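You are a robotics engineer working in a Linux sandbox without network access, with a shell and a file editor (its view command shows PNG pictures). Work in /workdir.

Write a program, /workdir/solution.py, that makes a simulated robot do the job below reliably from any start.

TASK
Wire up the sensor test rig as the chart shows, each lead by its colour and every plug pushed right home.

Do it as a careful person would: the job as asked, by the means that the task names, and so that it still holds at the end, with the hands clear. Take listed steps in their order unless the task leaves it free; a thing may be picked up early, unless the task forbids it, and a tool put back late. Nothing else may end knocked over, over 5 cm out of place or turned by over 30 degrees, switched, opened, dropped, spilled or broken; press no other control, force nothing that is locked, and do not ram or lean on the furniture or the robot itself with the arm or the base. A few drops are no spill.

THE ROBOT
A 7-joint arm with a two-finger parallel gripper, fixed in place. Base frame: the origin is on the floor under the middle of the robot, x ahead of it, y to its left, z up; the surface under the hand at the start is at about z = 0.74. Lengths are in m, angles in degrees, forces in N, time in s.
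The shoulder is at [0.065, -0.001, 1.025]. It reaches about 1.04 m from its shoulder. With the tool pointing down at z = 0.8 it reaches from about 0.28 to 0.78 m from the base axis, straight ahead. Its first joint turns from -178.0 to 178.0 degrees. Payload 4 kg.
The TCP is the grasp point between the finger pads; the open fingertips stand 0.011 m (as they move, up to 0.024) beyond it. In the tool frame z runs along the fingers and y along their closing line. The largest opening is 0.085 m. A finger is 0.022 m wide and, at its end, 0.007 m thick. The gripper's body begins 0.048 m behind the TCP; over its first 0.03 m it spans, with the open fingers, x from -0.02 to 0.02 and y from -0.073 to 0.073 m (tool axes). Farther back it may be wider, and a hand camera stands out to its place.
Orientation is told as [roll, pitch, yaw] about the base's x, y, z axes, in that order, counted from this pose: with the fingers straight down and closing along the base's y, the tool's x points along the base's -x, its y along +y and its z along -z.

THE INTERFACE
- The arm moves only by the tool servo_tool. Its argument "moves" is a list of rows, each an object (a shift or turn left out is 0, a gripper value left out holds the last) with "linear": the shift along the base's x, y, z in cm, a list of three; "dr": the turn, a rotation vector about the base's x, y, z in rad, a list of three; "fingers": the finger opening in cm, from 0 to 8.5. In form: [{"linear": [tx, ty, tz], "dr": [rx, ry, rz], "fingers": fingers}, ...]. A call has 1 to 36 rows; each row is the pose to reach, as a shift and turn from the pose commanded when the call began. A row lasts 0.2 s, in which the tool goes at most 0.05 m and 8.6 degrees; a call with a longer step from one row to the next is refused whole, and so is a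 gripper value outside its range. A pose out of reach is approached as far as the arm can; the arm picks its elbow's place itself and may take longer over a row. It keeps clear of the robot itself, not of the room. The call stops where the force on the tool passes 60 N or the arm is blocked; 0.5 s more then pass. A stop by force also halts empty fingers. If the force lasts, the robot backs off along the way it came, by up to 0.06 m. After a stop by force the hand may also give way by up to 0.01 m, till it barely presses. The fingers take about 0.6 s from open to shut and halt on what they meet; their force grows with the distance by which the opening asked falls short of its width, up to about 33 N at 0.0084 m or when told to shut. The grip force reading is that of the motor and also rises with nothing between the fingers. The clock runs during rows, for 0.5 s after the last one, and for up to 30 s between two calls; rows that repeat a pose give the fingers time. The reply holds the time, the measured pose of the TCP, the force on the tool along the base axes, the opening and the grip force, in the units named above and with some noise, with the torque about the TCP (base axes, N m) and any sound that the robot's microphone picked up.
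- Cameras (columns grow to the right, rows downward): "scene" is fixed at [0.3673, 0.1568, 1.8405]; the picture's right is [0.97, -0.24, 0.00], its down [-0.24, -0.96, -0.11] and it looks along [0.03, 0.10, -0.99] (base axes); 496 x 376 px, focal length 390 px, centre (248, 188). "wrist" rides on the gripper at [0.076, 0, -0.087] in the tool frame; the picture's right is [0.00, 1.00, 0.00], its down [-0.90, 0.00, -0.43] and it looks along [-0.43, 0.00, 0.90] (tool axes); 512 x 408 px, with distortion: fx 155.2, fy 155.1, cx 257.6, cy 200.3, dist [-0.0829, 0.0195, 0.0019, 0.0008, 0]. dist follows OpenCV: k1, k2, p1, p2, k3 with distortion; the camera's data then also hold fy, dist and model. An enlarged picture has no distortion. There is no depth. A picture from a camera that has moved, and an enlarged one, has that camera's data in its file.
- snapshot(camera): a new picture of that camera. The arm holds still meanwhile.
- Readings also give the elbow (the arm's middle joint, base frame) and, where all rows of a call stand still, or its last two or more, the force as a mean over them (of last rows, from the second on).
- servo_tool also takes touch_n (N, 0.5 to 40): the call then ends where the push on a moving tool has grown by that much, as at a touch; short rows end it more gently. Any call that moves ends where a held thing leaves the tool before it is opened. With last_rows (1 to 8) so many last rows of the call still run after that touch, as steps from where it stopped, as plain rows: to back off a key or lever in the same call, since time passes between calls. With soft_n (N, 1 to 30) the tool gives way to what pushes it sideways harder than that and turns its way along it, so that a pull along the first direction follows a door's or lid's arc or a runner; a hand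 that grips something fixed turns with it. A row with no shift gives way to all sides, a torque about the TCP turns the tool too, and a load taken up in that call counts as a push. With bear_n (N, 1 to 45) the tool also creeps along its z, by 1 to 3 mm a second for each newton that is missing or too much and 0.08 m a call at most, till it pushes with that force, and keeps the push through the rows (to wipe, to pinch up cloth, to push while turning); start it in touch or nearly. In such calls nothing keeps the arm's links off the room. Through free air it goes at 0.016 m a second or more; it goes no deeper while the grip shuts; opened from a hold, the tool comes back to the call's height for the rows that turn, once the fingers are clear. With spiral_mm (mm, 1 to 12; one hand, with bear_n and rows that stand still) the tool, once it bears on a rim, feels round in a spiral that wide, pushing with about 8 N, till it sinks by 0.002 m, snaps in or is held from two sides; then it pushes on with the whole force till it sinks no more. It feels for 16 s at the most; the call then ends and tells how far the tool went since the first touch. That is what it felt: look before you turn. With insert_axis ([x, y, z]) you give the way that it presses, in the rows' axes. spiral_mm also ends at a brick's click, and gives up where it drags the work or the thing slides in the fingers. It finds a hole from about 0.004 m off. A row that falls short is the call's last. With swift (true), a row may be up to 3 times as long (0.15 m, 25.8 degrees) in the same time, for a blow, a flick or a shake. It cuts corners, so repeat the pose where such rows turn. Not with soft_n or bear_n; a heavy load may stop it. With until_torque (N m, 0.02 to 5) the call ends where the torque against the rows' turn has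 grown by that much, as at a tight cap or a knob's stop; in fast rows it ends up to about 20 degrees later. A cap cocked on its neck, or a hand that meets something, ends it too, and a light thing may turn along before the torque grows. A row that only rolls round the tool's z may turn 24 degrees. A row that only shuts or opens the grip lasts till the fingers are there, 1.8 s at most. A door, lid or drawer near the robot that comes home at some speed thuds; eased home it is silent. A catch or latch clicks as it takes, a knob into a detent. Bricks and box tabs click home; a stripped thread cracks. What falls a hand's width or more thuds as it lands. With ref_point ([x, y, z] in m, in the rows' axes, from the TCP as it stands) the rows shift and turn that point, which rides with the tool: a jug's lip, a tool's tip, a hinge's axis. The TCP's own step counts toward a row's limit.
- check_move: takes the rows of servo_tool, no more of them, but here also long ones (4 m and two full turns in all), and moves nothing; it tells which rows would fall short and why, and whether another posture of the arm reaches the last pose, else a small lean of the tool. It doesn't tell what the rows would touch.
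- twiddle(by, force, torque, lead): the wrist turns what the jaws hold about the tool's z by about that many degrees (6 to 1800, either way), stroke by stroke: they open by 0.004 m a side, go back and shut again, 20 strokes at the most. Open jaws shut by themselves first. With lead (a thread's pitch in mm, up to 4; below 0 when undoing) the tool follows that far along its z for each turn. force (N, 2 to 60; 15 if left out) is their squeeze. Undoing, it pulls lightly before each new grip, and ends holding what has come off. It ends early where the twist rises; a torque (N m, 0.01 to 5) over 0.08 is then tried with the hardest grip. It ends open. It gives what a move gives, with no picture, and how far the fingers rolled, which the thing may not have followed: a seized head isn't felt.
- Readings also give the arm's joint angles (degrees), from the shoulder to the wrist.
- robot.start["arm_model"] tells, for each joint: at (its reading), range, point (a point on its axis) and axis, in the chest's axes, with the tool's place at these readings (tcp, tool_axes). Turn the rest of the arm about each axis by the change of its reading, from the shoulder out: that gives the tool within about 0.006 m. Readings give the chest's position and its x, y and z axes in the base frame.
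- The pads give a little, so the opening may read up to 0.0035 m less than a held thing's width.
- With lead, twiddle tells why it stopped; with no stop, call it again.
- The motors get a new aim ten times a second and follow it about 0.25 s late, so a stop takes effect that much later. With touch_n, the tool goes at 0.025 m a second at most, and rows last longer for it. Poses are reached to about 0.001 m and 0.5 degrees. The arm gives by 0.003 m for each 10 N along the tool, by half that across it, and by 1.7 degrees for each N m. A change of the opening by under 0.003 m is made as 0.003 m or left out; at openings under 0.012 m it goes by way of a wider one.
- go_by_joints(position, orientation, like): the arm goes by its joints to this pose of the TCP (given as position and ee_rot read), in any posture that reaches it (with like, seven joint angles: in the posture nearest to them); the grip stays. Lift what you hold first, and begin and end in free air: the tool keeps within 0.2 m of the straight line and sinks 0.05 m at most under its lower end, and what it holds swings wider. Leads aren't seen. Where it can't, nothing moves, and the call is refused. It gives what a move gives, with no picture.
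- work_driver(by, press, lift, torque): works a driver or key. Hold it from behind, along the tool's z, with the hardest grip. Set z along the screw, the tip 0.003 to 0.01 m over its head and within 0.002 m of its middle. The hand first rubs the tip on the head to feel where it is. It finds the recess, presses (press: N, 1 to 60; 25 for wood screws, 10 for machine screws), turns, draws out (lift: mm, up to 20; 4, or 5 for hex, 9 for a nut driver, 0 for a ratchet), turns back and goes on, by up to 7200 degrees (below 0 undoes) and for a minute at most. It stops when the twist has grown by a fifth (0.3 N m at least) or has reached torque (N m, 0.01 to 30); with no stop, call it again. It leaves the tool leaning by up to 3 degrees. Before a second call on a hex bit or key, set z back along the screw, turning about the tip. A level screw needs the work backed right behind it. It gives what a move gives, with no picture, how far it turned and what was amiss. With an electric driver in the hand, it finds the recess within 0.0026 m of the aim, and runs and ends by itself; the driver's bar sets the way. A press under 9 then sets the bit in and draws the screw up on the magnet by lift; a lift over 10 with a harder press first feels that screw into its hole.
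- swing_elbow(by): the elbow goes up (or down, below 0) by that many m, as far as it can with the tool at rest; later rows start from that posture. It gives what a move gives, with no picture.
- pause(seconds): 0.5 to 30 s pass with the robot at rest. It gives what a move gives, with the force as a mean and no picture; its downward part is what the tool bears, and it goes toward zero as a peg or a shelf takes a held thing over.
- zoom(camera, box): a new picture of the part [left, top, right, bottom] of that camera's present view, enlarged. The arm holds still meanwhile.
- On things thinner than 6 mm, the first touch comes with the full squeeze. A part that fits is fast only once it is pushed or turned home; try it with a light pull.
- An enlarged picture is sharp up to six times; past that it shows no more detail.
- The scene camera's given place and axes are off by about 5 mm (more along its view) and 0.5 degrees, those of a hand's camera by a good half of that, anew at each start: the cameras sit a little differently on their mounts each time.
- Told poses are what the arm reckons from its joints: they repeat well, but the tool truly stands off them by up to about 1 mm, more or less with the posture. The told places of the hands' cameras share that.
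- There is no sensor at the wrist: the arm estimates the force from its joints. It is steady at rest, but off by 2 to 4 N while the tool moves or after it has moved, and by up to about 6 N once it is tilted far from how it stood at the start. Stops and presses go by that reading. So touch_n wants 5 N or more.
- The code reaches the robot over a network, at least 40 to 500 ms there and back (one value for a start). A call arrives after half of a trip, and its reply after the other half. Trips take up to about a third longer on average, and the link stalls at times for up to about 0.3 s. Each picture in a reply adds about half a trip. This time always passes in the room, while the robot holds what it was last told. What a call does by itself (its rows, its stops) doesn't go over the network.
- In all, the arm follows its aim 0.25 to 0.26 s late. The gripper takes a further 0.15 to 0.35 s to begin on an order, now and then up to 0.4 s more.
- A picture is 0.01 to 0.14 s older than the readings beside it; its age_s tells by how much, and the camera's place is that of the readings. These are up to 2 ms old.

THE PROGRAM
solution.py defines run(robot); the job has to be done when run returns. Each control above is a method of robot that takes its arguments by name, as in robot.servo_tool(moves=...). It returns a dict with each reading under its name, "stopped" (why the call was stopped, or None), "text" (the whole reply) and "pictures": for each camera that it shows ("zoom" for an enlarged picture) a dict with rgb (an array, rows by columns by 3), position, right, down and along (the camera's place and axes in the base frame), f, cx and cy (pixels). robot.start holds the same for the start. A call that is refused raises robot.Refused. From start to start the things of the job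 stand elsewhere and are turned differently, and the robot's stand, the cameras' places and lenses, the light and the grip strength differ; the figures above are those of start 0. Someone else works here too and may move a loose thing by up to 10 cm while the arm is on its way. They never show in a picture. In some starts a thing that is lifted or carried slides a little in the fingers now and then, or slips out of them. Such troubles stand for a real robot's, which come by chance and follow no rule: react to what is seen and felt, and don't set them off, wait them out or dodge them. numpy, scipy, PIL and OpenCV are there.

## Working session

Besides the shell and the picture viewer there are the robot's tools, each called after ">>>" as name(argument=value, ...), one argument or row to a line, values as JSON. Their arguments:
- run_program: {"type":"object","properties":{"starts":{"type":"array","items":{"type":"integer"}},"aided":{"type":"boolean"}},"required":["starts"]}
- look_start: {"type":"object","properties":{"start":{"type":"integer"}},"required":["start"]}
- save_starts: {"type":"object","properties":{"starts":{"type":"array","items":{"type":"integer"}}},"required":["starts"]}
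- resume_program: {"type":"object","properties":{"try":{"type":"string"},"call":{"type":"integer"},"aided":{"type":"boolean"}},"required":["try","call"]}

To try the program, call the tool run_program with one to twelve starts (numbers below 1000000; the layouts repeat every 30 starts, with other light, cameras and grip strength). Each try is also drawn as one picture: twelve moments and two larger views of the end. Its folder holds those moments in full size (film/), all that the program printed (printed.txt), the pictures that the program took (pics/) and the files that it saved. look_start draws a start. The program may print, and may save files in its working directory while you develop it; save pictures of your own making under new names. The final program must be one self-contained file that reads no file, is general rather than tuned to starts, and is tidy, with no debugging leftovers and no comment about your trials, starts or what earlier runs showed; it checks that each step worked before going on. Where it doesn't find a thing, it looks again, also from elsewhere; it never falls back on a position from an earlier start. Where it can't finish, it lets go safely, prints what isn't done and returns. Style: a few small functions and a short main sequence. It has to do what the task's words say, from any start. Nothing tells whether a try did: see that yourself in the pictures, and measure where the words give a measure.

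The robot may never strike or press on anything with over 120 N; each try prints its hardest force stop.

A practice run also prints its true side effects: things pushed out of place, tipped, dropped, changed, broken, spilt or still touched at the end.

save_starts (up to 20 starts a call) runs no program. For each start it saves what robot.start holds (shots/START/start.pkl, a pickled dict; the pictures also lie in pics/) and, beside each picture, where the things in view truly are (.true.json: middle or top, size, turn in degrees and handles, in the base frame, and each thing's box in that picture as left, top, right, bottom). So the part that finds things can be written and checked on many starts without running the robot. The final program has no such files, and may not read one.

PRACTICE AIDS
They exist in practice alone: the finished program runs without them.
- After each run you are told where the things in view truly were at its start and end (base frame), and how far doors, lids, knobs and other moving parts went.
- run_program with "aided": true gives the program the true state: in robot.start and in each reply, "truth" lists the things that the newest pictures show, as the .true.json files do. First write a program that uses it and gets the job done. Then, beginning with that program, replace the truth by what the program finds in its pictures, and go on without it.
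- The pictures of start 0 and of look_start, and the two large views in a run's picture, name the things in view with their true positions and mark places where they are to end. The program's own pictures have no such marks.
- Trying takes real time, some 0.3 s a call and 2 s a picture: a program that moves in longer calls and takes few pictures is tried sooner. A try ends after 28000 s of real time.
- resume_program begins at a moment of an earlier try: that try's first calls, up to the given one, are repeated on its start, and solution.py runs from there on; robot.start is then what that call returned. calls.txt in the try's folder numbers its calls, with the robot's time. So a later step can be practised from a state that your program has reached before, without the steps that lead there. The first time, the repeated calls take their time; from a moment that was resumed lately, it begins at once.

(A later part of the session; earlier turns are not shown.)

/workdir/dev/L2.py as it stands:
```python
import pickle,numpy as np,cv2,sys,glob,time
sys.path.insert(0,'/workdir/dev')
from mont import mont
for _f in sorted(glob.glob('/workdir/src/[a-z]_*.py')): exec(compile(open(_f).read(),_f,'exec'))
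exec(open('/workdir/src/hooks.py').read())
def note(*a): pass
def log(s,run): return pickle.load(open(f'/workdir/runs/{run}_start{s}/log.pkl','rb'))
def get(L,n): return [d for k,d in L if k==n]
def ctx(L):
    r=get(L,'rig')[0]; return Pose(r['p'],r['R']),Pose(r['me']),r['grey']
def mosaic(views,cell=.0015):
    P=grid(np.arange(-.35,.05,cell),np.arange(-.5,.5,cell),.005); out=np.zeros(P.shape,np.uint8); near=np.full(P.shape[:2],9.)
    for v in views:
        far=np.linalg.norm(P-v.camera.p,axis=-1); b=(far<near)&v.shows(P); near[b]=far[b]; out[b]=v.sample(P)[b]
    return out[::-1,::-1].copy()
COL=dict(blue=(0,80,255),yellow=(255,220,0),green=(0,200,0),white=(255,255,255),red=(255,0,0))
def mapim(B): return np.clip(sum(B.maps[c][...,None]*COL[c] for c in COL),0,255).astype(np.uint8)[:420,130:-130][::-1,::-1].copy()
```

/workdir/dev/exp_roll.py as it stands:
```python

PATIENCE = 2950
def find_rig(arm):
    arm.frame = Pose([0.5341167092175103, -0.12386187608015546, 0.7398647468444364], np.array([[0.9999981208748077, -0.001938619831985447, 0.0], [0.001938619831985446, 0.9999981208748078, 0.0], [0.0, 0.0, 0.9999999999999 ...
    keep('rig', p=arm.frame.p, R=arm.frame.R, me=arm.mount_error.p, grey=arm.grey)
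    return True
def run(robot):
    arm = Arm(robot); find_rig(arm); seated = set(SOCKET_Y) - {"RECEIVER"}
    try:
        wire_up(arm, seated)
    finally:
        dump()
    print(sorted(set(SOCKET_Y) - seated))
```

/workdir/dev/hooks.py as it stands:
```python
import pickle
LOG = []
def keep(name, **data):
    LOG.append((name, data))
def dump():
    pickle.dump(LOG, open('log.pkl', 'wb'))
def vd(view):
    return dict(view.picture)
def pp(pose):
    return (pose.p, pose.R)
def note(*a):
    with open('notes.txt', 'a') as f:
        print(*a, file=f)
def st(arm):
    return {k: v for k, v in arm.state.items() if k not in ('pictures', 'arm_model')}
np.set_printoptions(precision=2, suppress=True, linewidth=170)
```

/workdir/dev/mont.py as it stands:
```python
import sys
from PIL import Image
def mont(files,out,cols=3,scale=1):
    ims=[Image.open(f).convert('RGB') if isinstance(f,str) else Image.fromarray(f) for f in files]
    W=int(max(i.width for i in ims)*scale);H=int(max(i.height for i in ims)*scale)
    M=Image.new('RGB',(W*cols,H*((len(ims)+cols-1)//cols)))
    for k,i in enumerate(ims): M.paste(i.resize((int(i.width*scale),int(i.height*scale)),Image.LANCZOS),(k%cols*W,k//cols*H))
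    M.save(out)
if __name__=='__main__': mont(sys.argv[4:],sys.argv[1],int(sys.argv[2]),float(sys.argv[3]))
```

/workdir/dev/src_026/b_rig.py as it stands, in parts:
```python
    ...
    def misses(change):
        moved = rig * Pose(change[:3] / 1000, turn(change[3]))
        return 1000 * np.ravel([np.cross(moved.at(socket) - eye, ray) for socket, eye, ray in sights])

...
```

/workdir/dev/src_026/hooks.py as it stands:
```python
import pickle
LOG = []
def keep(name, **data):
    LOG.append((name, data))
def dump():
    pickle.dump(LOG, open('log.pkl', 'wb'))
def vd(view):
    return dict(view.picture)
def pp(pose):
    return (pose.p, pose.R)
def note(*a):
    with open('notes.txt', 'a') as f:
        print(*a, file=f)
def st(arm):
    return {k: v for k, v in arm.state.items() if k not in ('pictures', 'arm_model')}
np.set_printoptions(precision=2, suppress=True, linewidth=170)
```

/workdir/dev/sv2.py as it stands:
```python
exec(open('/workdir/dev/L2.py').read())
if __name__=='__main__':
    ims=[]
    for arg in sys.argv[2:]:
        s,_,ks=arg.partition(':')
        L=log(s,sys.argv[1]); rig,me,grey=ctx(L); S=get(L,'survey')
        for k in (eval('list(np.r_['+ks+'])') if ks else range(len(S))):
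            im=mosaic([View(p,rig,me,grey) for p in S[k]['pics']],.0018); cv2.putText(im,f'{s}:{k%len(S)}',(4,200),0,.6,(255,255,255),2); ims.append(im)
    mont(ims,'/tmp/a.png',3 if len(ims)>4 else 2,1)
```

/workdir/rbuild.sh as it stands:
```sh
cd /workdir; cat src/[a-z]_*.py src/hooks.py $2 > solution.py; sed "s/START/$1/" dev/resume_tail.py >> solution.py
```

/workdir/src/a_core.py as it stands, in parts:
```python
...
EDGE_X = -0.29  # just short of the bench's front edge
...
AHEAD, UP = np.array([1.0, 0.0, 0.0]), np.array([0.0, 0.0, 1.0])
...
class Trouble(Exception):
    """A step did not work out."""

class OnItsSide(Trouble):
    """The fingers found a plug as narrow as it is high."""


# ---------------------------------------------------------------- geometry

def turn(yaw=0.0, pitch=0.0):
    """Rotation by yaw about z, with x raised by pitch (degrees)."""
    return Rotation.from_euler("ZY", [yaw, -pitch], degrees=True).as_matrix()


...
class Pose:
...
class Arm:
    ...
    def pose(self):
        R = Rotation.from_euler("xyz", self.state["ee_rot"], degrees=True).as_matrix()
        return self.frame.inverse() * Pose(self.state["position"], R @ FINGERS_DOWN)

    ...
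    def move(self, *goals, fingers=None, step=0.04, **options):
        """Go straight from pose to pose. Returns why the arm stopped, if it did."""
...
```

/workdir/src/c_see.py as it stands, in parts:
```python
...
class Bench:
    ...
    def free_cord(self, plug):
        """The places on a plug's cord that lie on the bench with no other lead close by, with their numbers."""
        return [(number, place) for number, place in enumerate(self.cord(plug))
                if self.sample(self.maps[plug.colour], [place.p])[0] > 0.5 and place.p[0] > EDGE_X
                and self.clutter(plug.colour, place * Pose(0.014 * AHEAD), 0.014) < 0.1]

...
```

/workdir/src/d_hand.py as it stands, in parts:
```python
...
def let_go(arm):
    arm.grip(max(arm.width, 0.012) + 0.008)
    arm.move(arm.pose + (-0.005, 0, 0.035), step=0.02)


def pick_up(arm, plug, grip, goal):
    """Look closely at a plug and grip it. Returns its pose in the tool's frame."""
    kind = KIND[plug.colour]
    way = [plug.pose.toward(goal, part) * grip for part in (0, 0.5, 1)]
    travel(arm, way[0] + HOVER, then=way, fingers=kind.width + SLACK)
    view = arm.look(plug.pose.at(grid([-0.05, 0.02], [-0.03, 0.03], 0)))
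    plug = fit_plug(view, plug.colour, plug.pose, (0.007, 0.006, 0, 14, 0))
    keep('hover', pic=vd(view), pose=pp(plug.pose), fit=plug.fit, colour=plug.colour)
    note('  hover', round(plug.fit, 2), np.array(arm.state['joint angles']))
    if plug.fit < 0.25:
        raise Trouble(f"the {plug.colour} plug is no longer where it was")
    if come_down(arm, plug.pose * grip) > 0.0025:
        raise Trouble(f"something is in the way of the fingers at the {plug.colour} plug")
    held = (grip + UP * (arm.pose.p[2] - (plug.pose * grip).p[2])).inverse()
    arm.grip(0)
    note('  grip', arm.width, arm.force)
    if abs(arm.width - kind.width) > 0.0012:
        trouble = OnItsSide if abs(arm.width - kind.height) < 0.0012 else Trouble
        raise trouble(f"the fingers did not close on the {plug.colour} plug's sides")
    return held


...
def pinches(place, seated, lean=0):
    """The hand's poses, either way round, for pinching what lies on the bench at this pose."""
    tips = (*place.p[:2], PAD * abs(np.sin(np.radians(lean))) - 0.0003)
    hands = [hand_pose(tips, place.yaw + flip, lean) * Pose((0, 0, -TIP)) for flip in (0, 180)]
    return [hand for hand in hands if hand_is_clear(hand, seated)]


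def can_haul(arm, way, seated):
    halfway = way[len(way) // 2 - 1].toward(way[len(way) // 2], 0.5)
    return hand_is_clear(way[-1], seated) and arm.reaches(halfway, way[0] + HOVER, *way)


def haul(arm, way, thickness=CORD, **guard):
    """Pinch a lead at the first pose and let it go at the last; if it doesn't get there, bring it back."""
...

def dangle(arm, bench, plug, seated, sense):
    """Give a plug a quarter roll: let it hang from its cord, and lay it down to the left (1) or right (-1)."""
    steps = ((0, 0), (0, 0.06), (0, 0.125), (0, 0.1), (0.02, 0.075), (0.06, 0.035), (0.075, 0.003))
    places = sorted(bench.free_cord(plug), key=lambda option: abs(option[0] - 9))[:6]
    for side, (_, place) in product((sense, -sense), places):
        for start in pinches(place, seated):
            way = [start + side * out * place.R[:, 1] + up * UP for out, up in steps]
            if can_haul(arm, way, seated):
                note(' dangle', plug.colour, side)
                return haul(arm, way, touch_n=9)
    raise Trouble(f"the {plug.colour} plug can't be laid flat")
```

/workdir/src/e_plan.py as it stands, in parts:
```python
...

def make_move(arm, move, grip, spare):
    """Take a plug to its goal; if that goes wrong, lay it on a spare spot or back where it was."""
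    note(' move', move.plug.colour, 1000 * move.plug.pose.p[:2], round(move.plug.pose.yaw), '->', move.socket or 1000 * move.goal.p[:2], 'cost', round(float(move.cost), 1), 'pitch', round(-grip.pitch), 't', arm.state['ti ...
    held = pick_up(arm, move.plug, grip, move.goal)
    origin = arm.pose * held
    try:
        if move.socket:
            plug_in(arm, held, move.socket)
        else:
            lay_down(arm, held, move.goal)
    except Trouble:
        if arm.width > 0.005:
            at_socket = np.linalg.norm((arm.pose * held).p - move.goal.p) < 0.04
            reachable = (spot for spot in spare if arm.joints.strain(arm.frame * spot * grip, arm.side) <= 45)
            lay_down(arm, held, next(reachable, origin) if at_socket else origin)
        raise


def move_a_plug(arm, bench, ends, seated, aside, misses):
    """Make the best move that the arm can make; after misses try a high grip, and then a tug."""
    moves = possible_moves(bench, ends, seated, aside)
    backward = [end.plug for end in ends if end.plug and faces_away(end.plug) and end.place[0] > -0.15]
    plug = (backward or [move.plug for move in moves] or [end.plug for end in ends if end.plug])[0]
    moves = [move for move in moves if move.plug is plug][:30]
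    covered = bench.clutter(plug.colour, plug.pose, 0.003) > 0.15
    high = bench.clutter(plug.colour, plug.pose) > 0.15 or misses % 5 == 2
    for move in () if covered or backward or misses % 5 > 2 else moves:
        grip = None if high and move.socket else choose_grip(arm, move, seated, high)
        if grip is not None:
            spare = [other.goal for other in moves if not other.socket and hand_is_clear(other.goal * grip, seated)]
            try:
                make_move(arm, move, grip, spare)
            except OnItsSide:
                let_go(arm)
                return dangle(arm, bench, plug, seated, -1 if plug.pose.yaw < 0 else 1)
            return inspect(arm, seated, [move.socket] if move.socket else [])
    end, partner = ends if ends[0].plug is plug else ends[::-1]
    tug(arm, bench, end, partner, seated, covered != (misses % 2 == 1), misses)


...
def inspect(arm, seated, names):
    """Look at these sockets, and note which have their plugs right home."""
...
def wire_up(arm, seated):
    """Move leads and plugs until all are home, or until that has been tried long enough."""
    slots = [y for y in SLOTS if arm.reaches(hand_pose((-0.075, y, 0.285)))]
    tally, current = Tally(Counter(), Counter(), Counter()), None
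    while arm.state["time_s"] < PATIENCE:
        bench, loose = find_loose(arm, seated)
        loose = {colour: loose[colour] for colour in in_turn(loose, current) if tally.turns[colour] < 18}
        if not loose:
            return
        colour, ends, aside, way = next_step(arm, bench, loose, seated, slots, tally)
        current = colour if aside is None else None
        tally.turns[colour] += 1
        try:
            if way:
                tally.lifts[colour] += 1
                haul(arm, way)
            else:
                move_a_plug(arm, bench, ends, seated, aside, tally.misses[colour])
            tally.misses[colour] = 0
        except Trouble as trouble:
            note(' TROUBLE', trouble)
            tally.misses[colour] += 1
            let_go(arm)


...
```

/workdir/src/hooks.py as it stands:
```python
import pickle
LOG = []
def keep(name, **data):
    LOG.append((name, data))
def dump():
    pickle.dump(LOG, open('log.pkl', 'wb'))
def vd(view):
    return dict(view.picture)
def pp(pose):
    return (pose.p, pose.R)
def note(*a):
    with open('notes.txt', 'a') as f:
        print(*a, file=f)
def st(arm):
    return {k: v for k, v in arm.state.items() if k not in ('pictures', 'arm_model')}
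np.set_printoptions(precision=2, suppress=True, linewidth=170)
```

View /tmp/b.png

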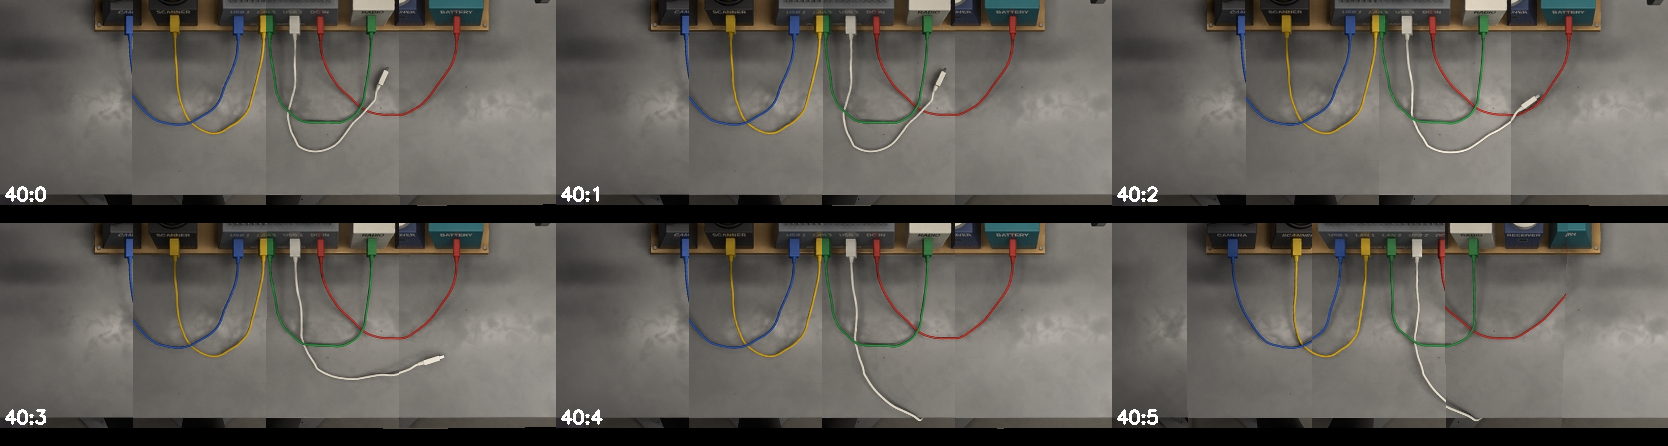

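View /tmp/a.png

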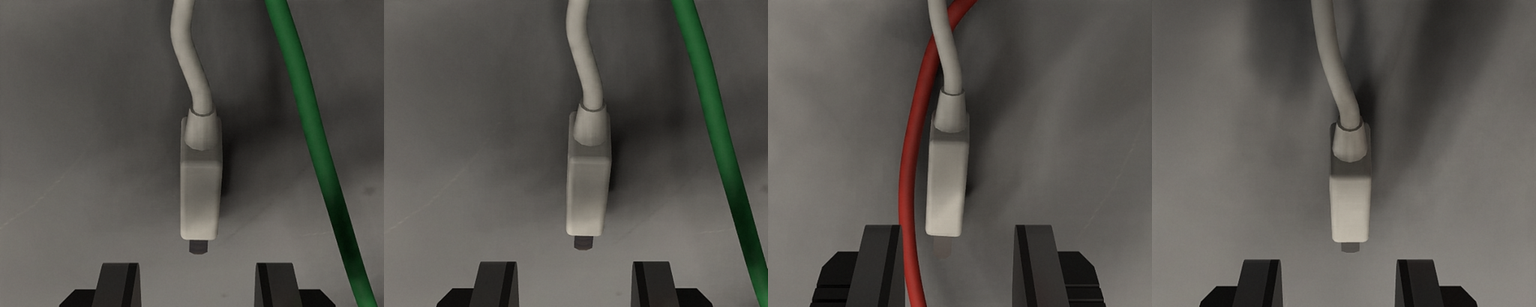

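```bash
cd /workdir; python - <<'EOF'
p='src/d_hand.py'; s=open(p).read()
s=s.replace('''    for side, (_, place) in product((sense, -sense), places):
        for start in pinches(place, seated):
            way = [start + side * out * place.R[:, 1] + up * UP for out, up in steps]
            if can_haul(arm, way, seated):
''','''    for side, (_, place) in product((sense, -sense), places):
        for start in pinches(place, seated):
            way = [start + side * out * place.R[:, 1] + up * UP for out, up in steps]
            if way[-1].p[0] > EDGE_X + 0.08 and can_haul(arm, way, seated):
''')
open(p,'w').write(s)
p='src/e_plan.py'; s=open(p).read()
s=s.replace('''                return dangle(arm, bench, plug, seated, -1 if plug.pose.yaw < 0 else 1)
''','''                dangle(arm, bench, plug, seated, (-1) ** misses)
                raise
''')
open(p,'w').write(s)
EOF
sh rbuild.sh 40 dev/exp_roll.py
```

```text
(no output)
```

>>> resume_program(
  try="026_start40",
  call=686,
  aided=true,
)

```text
start 40: the program ran to its end; ended at 2986 s after 227 calls; force stops 0; side effects: tr white lead is still touched; picture: runs/031_start40/film.png
truly, at the start (base frame, m): blue lead middle [0.376, -0.317, 0.743]; blue plug middle [0.486, -0.258, 0.744], turned -87.0 degrees; blue plug middle [0.492, -0.362, 0.744], turned -86.0 degrees; yellow lead middle [0.339, 0.126, 0.743]; yellow plug middle [0.403, 0.235, 0.746], turned -55.0 degrees; yellow plug middle [0.463, 0.15, 0.746], turned -55.0 degrees; green lead middle [0.373, -0.142, 0.744]; green plug middle [0.479, -0.075, 0.746], turned -82.0 degrees; green plug middle [0.495, -0.178, 0.746], turned -82.0 degrees; white lead middle [0.364, -0.056, 0.743]; white plug middle [0.486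, -0.03, 0.744], turned -103.0 degrees; white plug middle [0.462, -0.132, 0.744], turned -103.0 degrees; red lead middle [0.263, -0.325, 0.743]; red plug middle [0.383, -0.289, 0.746], turned -97.0 degrees; red plug middle [0.368, -0.392, 0.745], turned -98.0 degrees
truly, at the end (base frame, m): blue lead middle [0.417, 0.056, 0.764]; blue plug middle [0.521, 0.155, 0.782], turned -90.0 degrees; blue plug middle [0.521, -0.045, 0.782], turned -90.0 degrees; yellow lead middle [0.413, -0.012, 0.761]; yellow plug middle [0.524, 0.055, 0.782], turned -90.0 degrees; yellow plug middle [0.524, -0.085, 0.782], turned -90.0 degrees; green lead middle [0.418, -0.208, 0.77]; green plug middle [0.524, -0.125, 0.782], turned -90.0 degrees; green plug middle [0.524, -0.285, 0.781], turned -90.0 degrees; white lead middle [0.357, -0.195, 0.776]; white plug middle [0.521, -0.165, 0.782], turned -90.0 degrees; white plug middle [0.397, -0.269, 0.756], turned -40.0 degrees; red lead middle [0.426, -0.324, 0.759]; red plug middle [0.521, -0.205, 0.781], turned -89.0 degrees; red plug middle [0.521, -0.45, 0.782], turned -91.0 degrees
['RECEIVER']
```

```bash
cd /workdir; cut -c1-170 runs/031_start40/notes.txt | grep -v '^above' | head -120; python dev/sv2.py 031 40
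```

```text
loose [] w0.65(-76,-197,-25)
LEAD white False None
 move white [ -76.31 -196.92] -25 -> RECEIVER cost -9.8 pitch 15 t 2265.7
  hover 0.33 [ -41.    35.2    2.4  111.4  -18.6   20.3 -145.5]
  down None [-0.04 -0.25  0.71] [-0.9 -0.7  1.6]
  grip 0.0088 [-0.9 -0.7  1.6]
 dangle white 1
 haul [-122.32 -177.54] -16 -> [-101.64 -105.44] -16 t 2278.0
  down None [0.26 0.04 0.64] [0.3 1.6 1. ]
  cord 0.0056
 TROUBLE the fingers did not close on the lead
loose ['USB 2', 'RECEIVER'] w0.62(-78,-199,-25)
  seat USB 2 0.89 [ 0.4  -0.13  0.  ]
  seat RECEIVER 0.47 [0.25 0.55 0.  ]
loose [] w0.68(-77,-194,-25)
LEAD white False None
 move white [ -77.31 -193.92] -25 -> RECEIVER cost -9.8 pitch 15 t 2381.1
  hover 0.35 [ -40.5   34.9    2.7  112.5  -20.    19.2 -144.5]
  down None [-1.   -0.47 -0.19] [-0.7  0.5  1.4]
  grip 0.0091 [0.1 0.8 0.9]
 dangle white -1
 haul [-129.05 -172.9 ] -16 -> [-149.73 -244.99] -16 t 2414.8
  down None [0.5  0.21 0.44] [-0.4 -1.1  4.6]
  cord 0.0024
  hauled None 0.0024 [-1.4  1.3  4.5] [-148.69 -243.85   27.84]
 TROUBLE the fingers did not close on the white plug's sides
loose [] w0.67(-107,-269,-45)
LEAD white False None
 move white [-107.1 -268.9] -45 -> [ -45. -240.] cost -0.7 pitch 0 t 2472.9
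  hover 0.33 [ -34.4   44.9   21.7   88.7  -20.1   50.4 -161.7]
  down None [-0.58  0.2  -0.26] [0.41 2.7  1.4 ]
  grip 0.0091 [0.71 2.8  1.3 ]
 dangle white 1
 haul [-174.67 -198.71] -60 -> [-109.71 -161.21] -60 t 2507.0
  down None [-0.64  0.11  0.84] [ 0.1 -0.5  1.1]
  cord 0.0032
  hauled None 0.0032 [-1.6  1.9  5.4] [-108.73 -161.13   27.94]
 TROUBLE the fingers did not close on the white plug's sides
loose [] w0.83(-114,-253,-105)
LEAD white False None
 tug white [-113.62 -252.52] 0.004 0
 haul [-113.21 -182.21] -63 -> [-177.8  -254.49] -48 t 2602.7
  down None [ 1.04 -0.11  0.64] [0.3 2.5 2. ]
  cord 0.0024
  hauled None 0.0024 [-1.1  0.4  1.1] [-178.61 -254.99   26.14]
loose ['USB 2', 'RECEIVER'] w0.59(-143,-217,105)
  seat USB 2 0.89 [ 0.01 -0.15  0.  ]
  seat RECEIVER 0.48 [0.22 0.7  0.  ]
loose [] w0.63(-131,-260,-70)
LEAD white False None
 move white [-131.21 -260.16] -70 -> [ -45. -240.] cost 0.1 pitch 0 t 2732.4
  hover 0.31 [ -18.6   49.9   50.1   94.6  -44.4   57.1 -165.8]
  down None [-0.72 -0.39  0.34] [-1.7  1.5  1.2]
  grip 0.0096 [-1.1  1.5 -0.4]
 dangle white 1
 haul [-172.32 -178.26] -61 -> [-106.72 -141.9 ] -61 t 2771.9
  down stopped in row 6: the force on the tool changed by as much as was asked; the commanded pose now lies on the row's line, as far along as the tool got [-0.14  0.36  
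  cord 0.0024
  hauled None 0.0024 [-0.8 -0.7  3.8] [-106.39 -142.23   27.84]
 TROUBLE the fingers did not close on the white plug's sides
loose [] w0.87(-95,-231,-100)
LEAD white False None
 move white [ -95.43 -230.79] -100 -> [ -45. -130.] cost 0.4 pitch 15 t 2870.2
  hover 0.55 [-22.3  40.4  16.5 100.9   5.2  33.5 110.5]
  down None [ 0.39  0.06 -0.19] [-0.4  1.8  1.9]
  grip 0.016 [-0.2  1.8  2.1]
  carried None 0.016 [0.7 1.  0.3] [-0.26  0.89  0.3 ] [-70.2  49.6 -50.6 110.7  58.5  32.3 165.9]
  down None [ 0.04 -0.21  0.1 ] [-0.79  2.8   1.4 ]
loose [] w0.65(-37,-142,10)
LEAD white False None
 tug white [ -37.21 -141.57] 0.004 0
 haul [-184.2  -128.91] -26 -> [-254.2 -100.6] -26 t 2947.8
  down None [ 0.43 -0.37  0.44] [0.1 1.8 0.7]
  cord 0.0024
  hauled None 0.0024 [-1.   0.5  1.4] [-254.31 -100.55   26.14]
```

View /tmp/a.png

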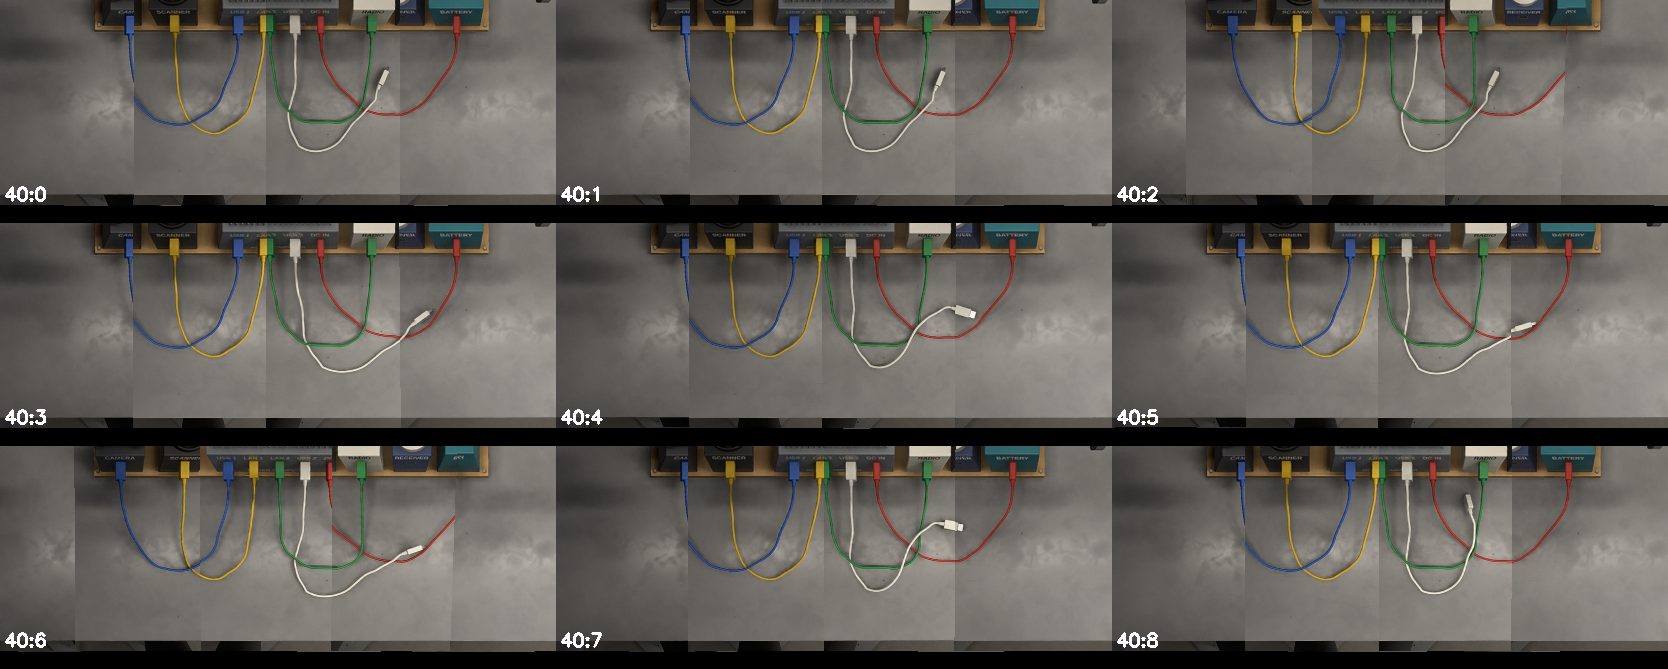

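```bash
cd /workdir; python - <<'EOF'
p='src/d_hand.py'; s=open(p).read()
a=s.index('def dangle')
s=s[:a]+'''def dangle(arm, bench, plug, seated, sense):
    """Give a plug a quarter roll: let it hang from its cord, and lay it over to the left (1) or right (-1)."""
    steps = ((0, 0.125), (0, 0.1), (0.02, 0.075), (0.06, 0.035), (0.075, 0.003))
    places = sorted(bench.free_cord(plug), key=lambda option: abs(option[0] - 10))[:6]
    for side, (_, place) in product((sense, -sense), places):
        toward_rig = turn(np.clip(40 * side - place.yaw, -35, 35))
        for start in pinches(place, seated):
            hand, aside = Pose(start.p, toward_rig @ start.R), side * toward_rig @ place.R[:, 1]
            way = [start, start + 0.06 * UP] + [hand + out * aside + up * UP for out, up in steps]
            if way[-1].p[0] > EDGE_X + 0.08 and can_haul(arm, way, seated):
                note(' dangle', plug.colour, side)
                return haul(arm, way, touch_n=9)
    raise Trouble(f"the {plug.colour} plug can't be laid flat")


'''
open(p,'w').write(s)
p='src/e_plan.py'; s=open(p).read()
s=s.replace('''                dangle(arm, bench, plug, seated, (-1) ** misses)
                raise
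''','''                return dangle(arm, bench, plug, seated, (-1) ** turns)
''')
s=s.replace('def move_a_plug(arm, bench, ends, seated, aside, misses):','def move_a_plug(arm, bench, ends, seated, aside, turns, misses):')
s=s.replace('move_a_plug(arm, bench, ends, seated, aside, tally.misses[colour])','move_a_plug(arm, bench, ends, seated, aside, tally.turns[colour], tally.misses[colour])')
open(p,'w').write(s)
EOF
sh rbuild.sh 40 dev/exp_roll.py
```

```text
(no output)
```

>>> resume_program(
  try="026_start40",
  call=686,
  aided=true,
)

```text
start 40: the program ran to its end; ended at 2954 s after 226 calls; force stops 0; side effects: none; picture: runs/032_start40/film.png
truly, at the start (base frame, m): blue lead middle [0.376, -0.317, 0.743]; blue plug middle [0.486, -0.258, 0.744], turned -87.0 degrees; blue plug middle [0.492, -0.362, 0.744], turned -86.0 degrees; yellow lead middle [0.339, 0.126, 0.743]; yellow plug middle [0.403, 0.235, 0.746], turned -55.0 degrees; yellow plug middle [0.463, 0.15, 0.746], turned -55.0 degrees; green lead middle [0.373, -0.142, 0.744]; green plug middle [0.479, -0.075, 0.746], turned -82.0 degrees; green plug middle [0.495, -0.178, 0.746], turned -82.0 degrees; white lead middle [0.364, -0.056, 0.743]; white plug middle [0.486, -0.03, 0.744], turned -103.0 degrees; white plug middle [0.462, -0.132, 0.744], turned -103.0 degrees; red lead middle [0.263, -0.325, 0.743]; red plug middle [0.383, -0.289, 0.746], turned -97.0 degrees; red plug middle [0.368, -0.392, 0.745], turned -98.0 degrees
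truly, at the end (base frame, m): blue lead middle [0.417, 0.056, 0.764]; yellow lead middle [0.413, -0.012, 0.761]; green lead middle [0.418, -0.204, 0.763]; green plug middle [0.524, -0.285, 0.782], turned -90.0 degrees; white lead middle [0.382, -0.207, 0.756]; white plug middle [0.521, -0.165, 0.782], turned -90.0 degrees; white plug middle [0.444, -0.31, 0.75], turned 30.0 degrees; red lead middle [0.426, -0.326, 0.759]; red plug middle [0.521, -0.205, 0.781], turned -89.0 degrees; red plug middle [0.521, -0.45, 0.782], turned -91.0 degrees; wiring chart middle [0.821, -0.065, 0.873], turned -86.0 degrees
['RECEIVER']
```

```bash
cd /workdir; cut -c1-170 runs/032_start40/notes.txt | grep -v '^above' | head -120; python dev/sv2.py 032 40
```

```text
loose [] w0.63(-76,-197,-25)
LEAD white False None
 move white [ -76.31 -196.92] -25 -> RECEIVER cost -9.8 pitch 15 t 2266.4
  hover 0.35 [ -40.    35.     3.4  111.9  -19.4   19.7 -145.2]
  down None [ 0.08 -0.5  -0.09] [ 0.7 -0.   0.9]
  grip 0.0091 [ 0.3 -0.2  2. ]
 dangle white -1
 haul [-127.72 -175.01] -25 -> [-175.93 -232.47] -40 t 2278.6
  down None [ 0.17 -0.58  0.54] [-0.09  2.9   2.2 ]
  cord 0.0024
  hauled None 0.0024 [-0.2  1.5  0.3] [-175.77 -232.5    26.64]
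loose [] w0.64(-143,-273,-65)
LEAD white False None
 move white [-143.08 -272.69] -65 -> [ -45. -240.] cost -0.0 pitch 0 t 2331.9
  hover 0.39 [ -24.4   47.6   42.9   93.8  -38.1   54.4 -164. ]
  down None [-0.46  0.29  0.04] [-0.6  1.2  2. ]
  grip 0.0091 [-1.1  0.9  1.8]
 dangle white 1
 haul [-188.66 -193.36] -65 -> [-151.16 -128.41] -30 t 2365.8
  down None [ 0.27 -0.21  0.34] [-2.09  2.7   1.2 ]
  cord 0.0032
  hauled None 0.0032 [-1.8  0.9  3. ] [-151.57 -129.04   27.74]
loose ['USB 2', 'RECEIVER'] w0.61(-100,-208,-40)
  seat USB 2 0.87 [ 0.29 -0.04  0.  ]
  seat RECEIVER 0.49 [ 0.29 -0.2   0.  ]
loose [] w0.68(-100,-202,-40)
LEAD white False None
 move white [-100.28 -202.  ] -40 -> RECEIVER cost -9.8 pitch 15 t 2494.8
  hover 0.36 [ -33.2   33.8   11.8  115.8  -25.5   17.3 -154.3]
  down None [ 0.03 -0.14 -0.79] [0.1 1.7 1.9]
  grip 0.0091 [-1.3  1.4  1.2]
 dangle white 1
 haul [-172.82 -145.63] -40 -> [-166.29  -70.91] -5 t 2528.9
  down None [-0.08 -0.18  0.44] [-1.7 -0.1  2.9]
  cord 0.0024
  hauled None 0.0019 [-2.2 -0.4  4.1] [-166.95  -71.11   27.74]
loose [] w0.84(-88,-139,-70)
LEAD white False None
 move white [ -88.21 -139.16] -70 -> [ -45. -130.] cost -0.2 pitch 15 t 2583.9
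  hover 0.27 [-18.   33.3  10.8 116.9  13.8  19.4 124.1]
  down None [0.89 0.73 2.21] [0.1 1.5 4.9]
  grip 0.0091 [1.1 2.2 6.7]
 dangle white 1
 haul [-149.19  -80.97] -10 -> [-180.89  -13.  ] 25 t 2600.6
  down stopped in row 6: the force on the tool changed by as much as was asked; the commanded pose now lies on the row's line, as far along as the tool got [-0.38  0.12  
  cord 0.0
 TROUBLE the fingers did not close on the lead
loose [] w0.89(-67,-147,-60)
LEAD white False None
 move white [ -67.   -147.12] -60 -> RECEIVER cost -9.8 pitch 15 t 2660.6
  hover 0.53 [   7.3   43.4   52.2  115.8  -56.7   31.5 -159.4]
  down None [ 0.09 -0.06 -0.09] [-0.3  2.   1.2]
  grip 0.016 [0.1 1.7 0.7]
  carried None 0.016 [-0.5  2.1  2. ] [-0.21 -0.12  0.01] [-28.1  45.7  29.   93.9 -48.1  44.  -96.9]
  inhand 0.39 [ 0.   -0.    0.69] 0.0 hole [0. 0. 0.]
  push stopped in row 19: the force on the tool changed by as much as was asked; the commanded pose now lies on the row's line, as far along as the tool got None -6.8 [-4
  STOP stopped in row 3: it sank and bears again, or is held from two sides; the commanded pose is now the measured one [-0.02 -0.24  0.07] 2718.8
  push stopped in row 3: it sank and bears again, or is held from two sides; the commanded pose is now the measured one None -5.5 [-1.4  0.9  2.4]
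  push stopped in row 21: the force on the tool changed by as much as was asked; the commanded pose now lies on the row's line, as far along as the tool got None -5.3 [-4
  STOP stopped in row 3: it sank and bears again, or is held from two sides; the commanded pose is now the measured one [-0.02 -0.24  0.08] 2737.6
  push stopped in row 3: it sank and bears again, or is held from two sides; the commanded pose is now the measured one None -5.3 [-2.6   1.11  1.9 ]
  push None None -4.1 [-35.68   8.97  11.6 ]
  seat RECEIVER 0.47 [0.46 0.66 0.  ]
loose [] w0.76(-6,-232,-20)
LEAD white False None
 tug white [  -5.84 -231.79] 0.004 0
 haul [ -59.9  -220.32] -2 -> [-129.9  -173.96] -2 t 2786.0
  down None [ 0.56 -0.    0.44] [-0.9 -0.6  2.3]
  cord 0.0019
 TROUBLE the fingers did not close on the lead
loose [] w0.89(-8,-238,-35)
LEAD white False None
 tug white [  -7.53 -238.03] 0.004 0
 haul [ -60.93 -207.12] -23 -> [-130.93 -159.51] -23 t 2849.5
  down None [0.01 0.2  0.54] [-0.2  1.   1.8]
  cord 0.0024
  hauled None 0.0024 [-0.9  1.2  4.3] [-129.83 -160.29   29.24]
loose [] w0.74(-78,-198,-50)
LEAD white False None
 move white [ -78.   -197.72] -50 -> RECEIVER cost -9.8 pitch 15 t 2920.6
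  hover 0.3 [ -16.    37.4   29.5  112.8  -38.8   23.  -157.4]
  down None [0.27 0.7  0.11] [0.9 1.6 3.9]
  grip 0.0184 [0.7 2.1 3.9]
 TROUBLE the fingers did not close on the white plug's sides
```

View /tmp/a.png

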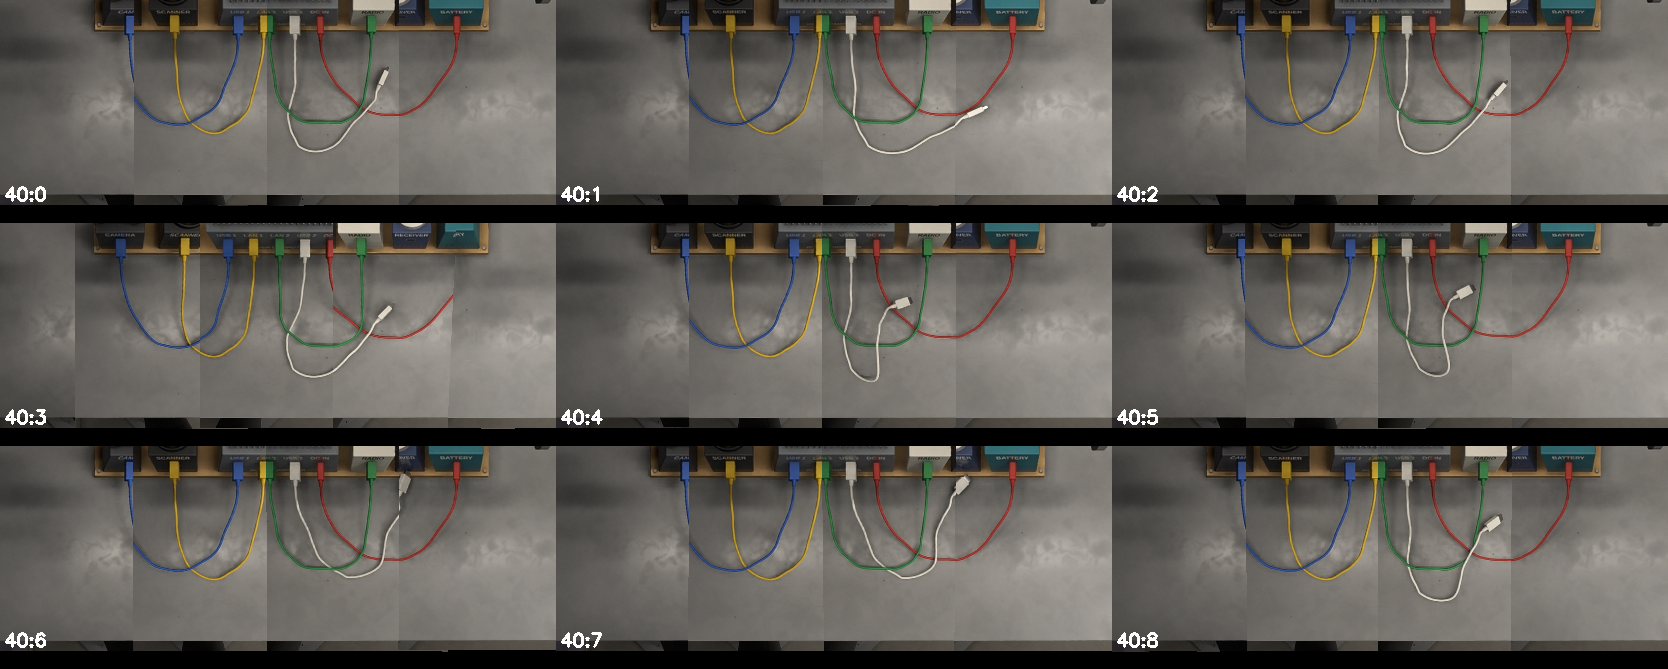

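```bash
cd /workdir; python - <<'EOF'
exec(open('/workdir/dev/L2.py').read())
L=log(40,'032'); H=get(L,'inhand'); ims=[np.asarray(h['pic']['rgb']) for h in H]
ims+=[np.asarray(h['pic']['rgb']) for h in get(L,'hover')[3:5]]
ims+=[np.asarray(h['pic']['rgb']) for h in get(L,'seated')[-1:]]
L=log(40,'026'); ims+=[np.asarray(h['pic']['rgb']) for h in get(L,'inhand') if h['colour']=='white'][:2]
mont(ims,'/tmp/a.png',3,1)
EOF
```

```text
(no output)
```

View /tmp/a.png

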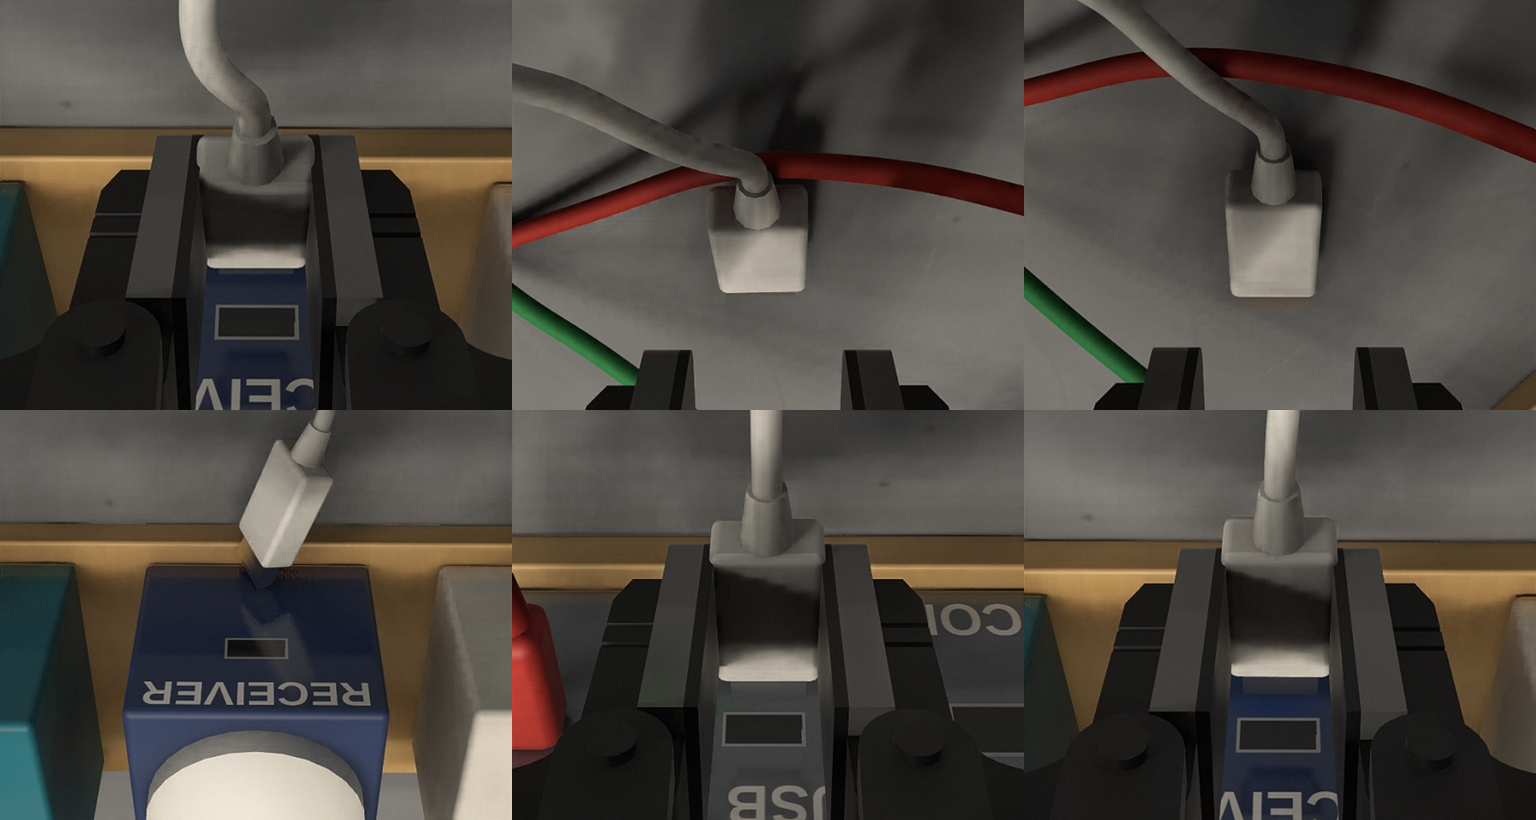

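```bash
cd /workdir; python - <<'EOF'
p='src/d_hand.py'; s=open(p).read()
s=s[:s.index('def dangle')]
s=s.replace('''        trouble = OnItsSide if abs(arm.width - kind.height) < 0.0012 else Trouble
        raise trouble(''','''        raise Trouble(''')
open(p,'w').write(s)
p='src/a_core.py'; s=open(p).read()
s=s.replace('''

class OnItsSide(Trouble):
    """The fingers found a plug as narrow as it is high."""
''','')
open(p,'w').write(s)
p='src/e_plan.py'; s=open(p).read()
s=s.replace('''            try:
                make_move(arm, move, grip, spare)
            except OnItsSide:
                let_go(arm)
                return dangle(arm, bench, plug, seated, (-1) ** turns)
            return inspect(arm, seated, [move.socket] if move.socket else [])
''','''            make_move(arm, move, grip, spare)
            inspect(arm, seated, [move.socket] if move.socket else [])
            return
''')
s=s.replace('aside, turns, misses):','aside, misses):').replace('aside, tally.turns[colour], tally.misses[colour])','aside, tally.misses[colour])')
open(p,'w').write(s)
EOF
for f in a_core b_rig c_see d_hand e_plan; do diff dev/src_026/$f.py src/$f.py; done; sh build.sh; df -h /workdir | tail -1
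```

```text
46c46
< PATIENCE = 4200  # seconds after which no new move is begun
---
> PATIENCE = 6000  # seconds after which no new move is begun
43c43
<     def __init__(self, views):
---
>     def __init__(self, views, seated):
47,52c47,51
<         nearest = np.full(x.shape, np.inf)
<         self.maps = {colour: np.zeros(x.shape, np.float32) for colour in CHART}
<         for view in views:
<             far = np.linalg.norm(points - view.camera.p, axis=-1)
<             better = off_board & (far < nearest) & view.shows(points)
<             nearest[better] = far[better]
---
>         fars = [np.where(off_board & view.shows(points), np.linalg.norm(points - view.camera.p, axis=-1), np.inf)
>                 for view in views]
>         nearest = np.minimum(np.min(fars, axis=0), 9)
>         self.maps, wide = ({colour: np.zeros(x.shape, np.float32) for colour in CHART} for _ in range(2))
>         for view, far in zip(views, fars):
54,55c53,57
<                 self.maps[colour][better] = image[better]
<         self.others = {colour: np.max([self.maps[c] for c in CHART if c != colour], axis=0) for colour in CHART}
---
>                 self.maps[colour] = np.where(far == nearest, image, self.maps[colour])
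>                 wide[colour] = np.maximum(wide[colour], image * (far < nearest + 0.012))
>         for name in seated:  # a hanging cord shows out of its place, and may be lost where two views meet
>             wide[COLOUR_AT[name]][(x > -0.085) & (x < 0) & (abs(y - SOCKET_Y[name]) < 0.0025)] = 1
>         self.others = {colour: np.max([wide[c] for c in CHART if c != colour], axis=0) for colour in CHART}
113c115
< def survey(arm, stations):
---
> def survey(arm, stations, seated):
117c119
<     return Bench(views)
---
>     return Bench(views, seated)
181c181
<         bench, loose, doubtful = survey(arm, stations), {}, []
---
>         bench, loose, doubtful = survey(arm, stations, seated), {}, []
/dev/vda        252G   11G   71G  14% /
```

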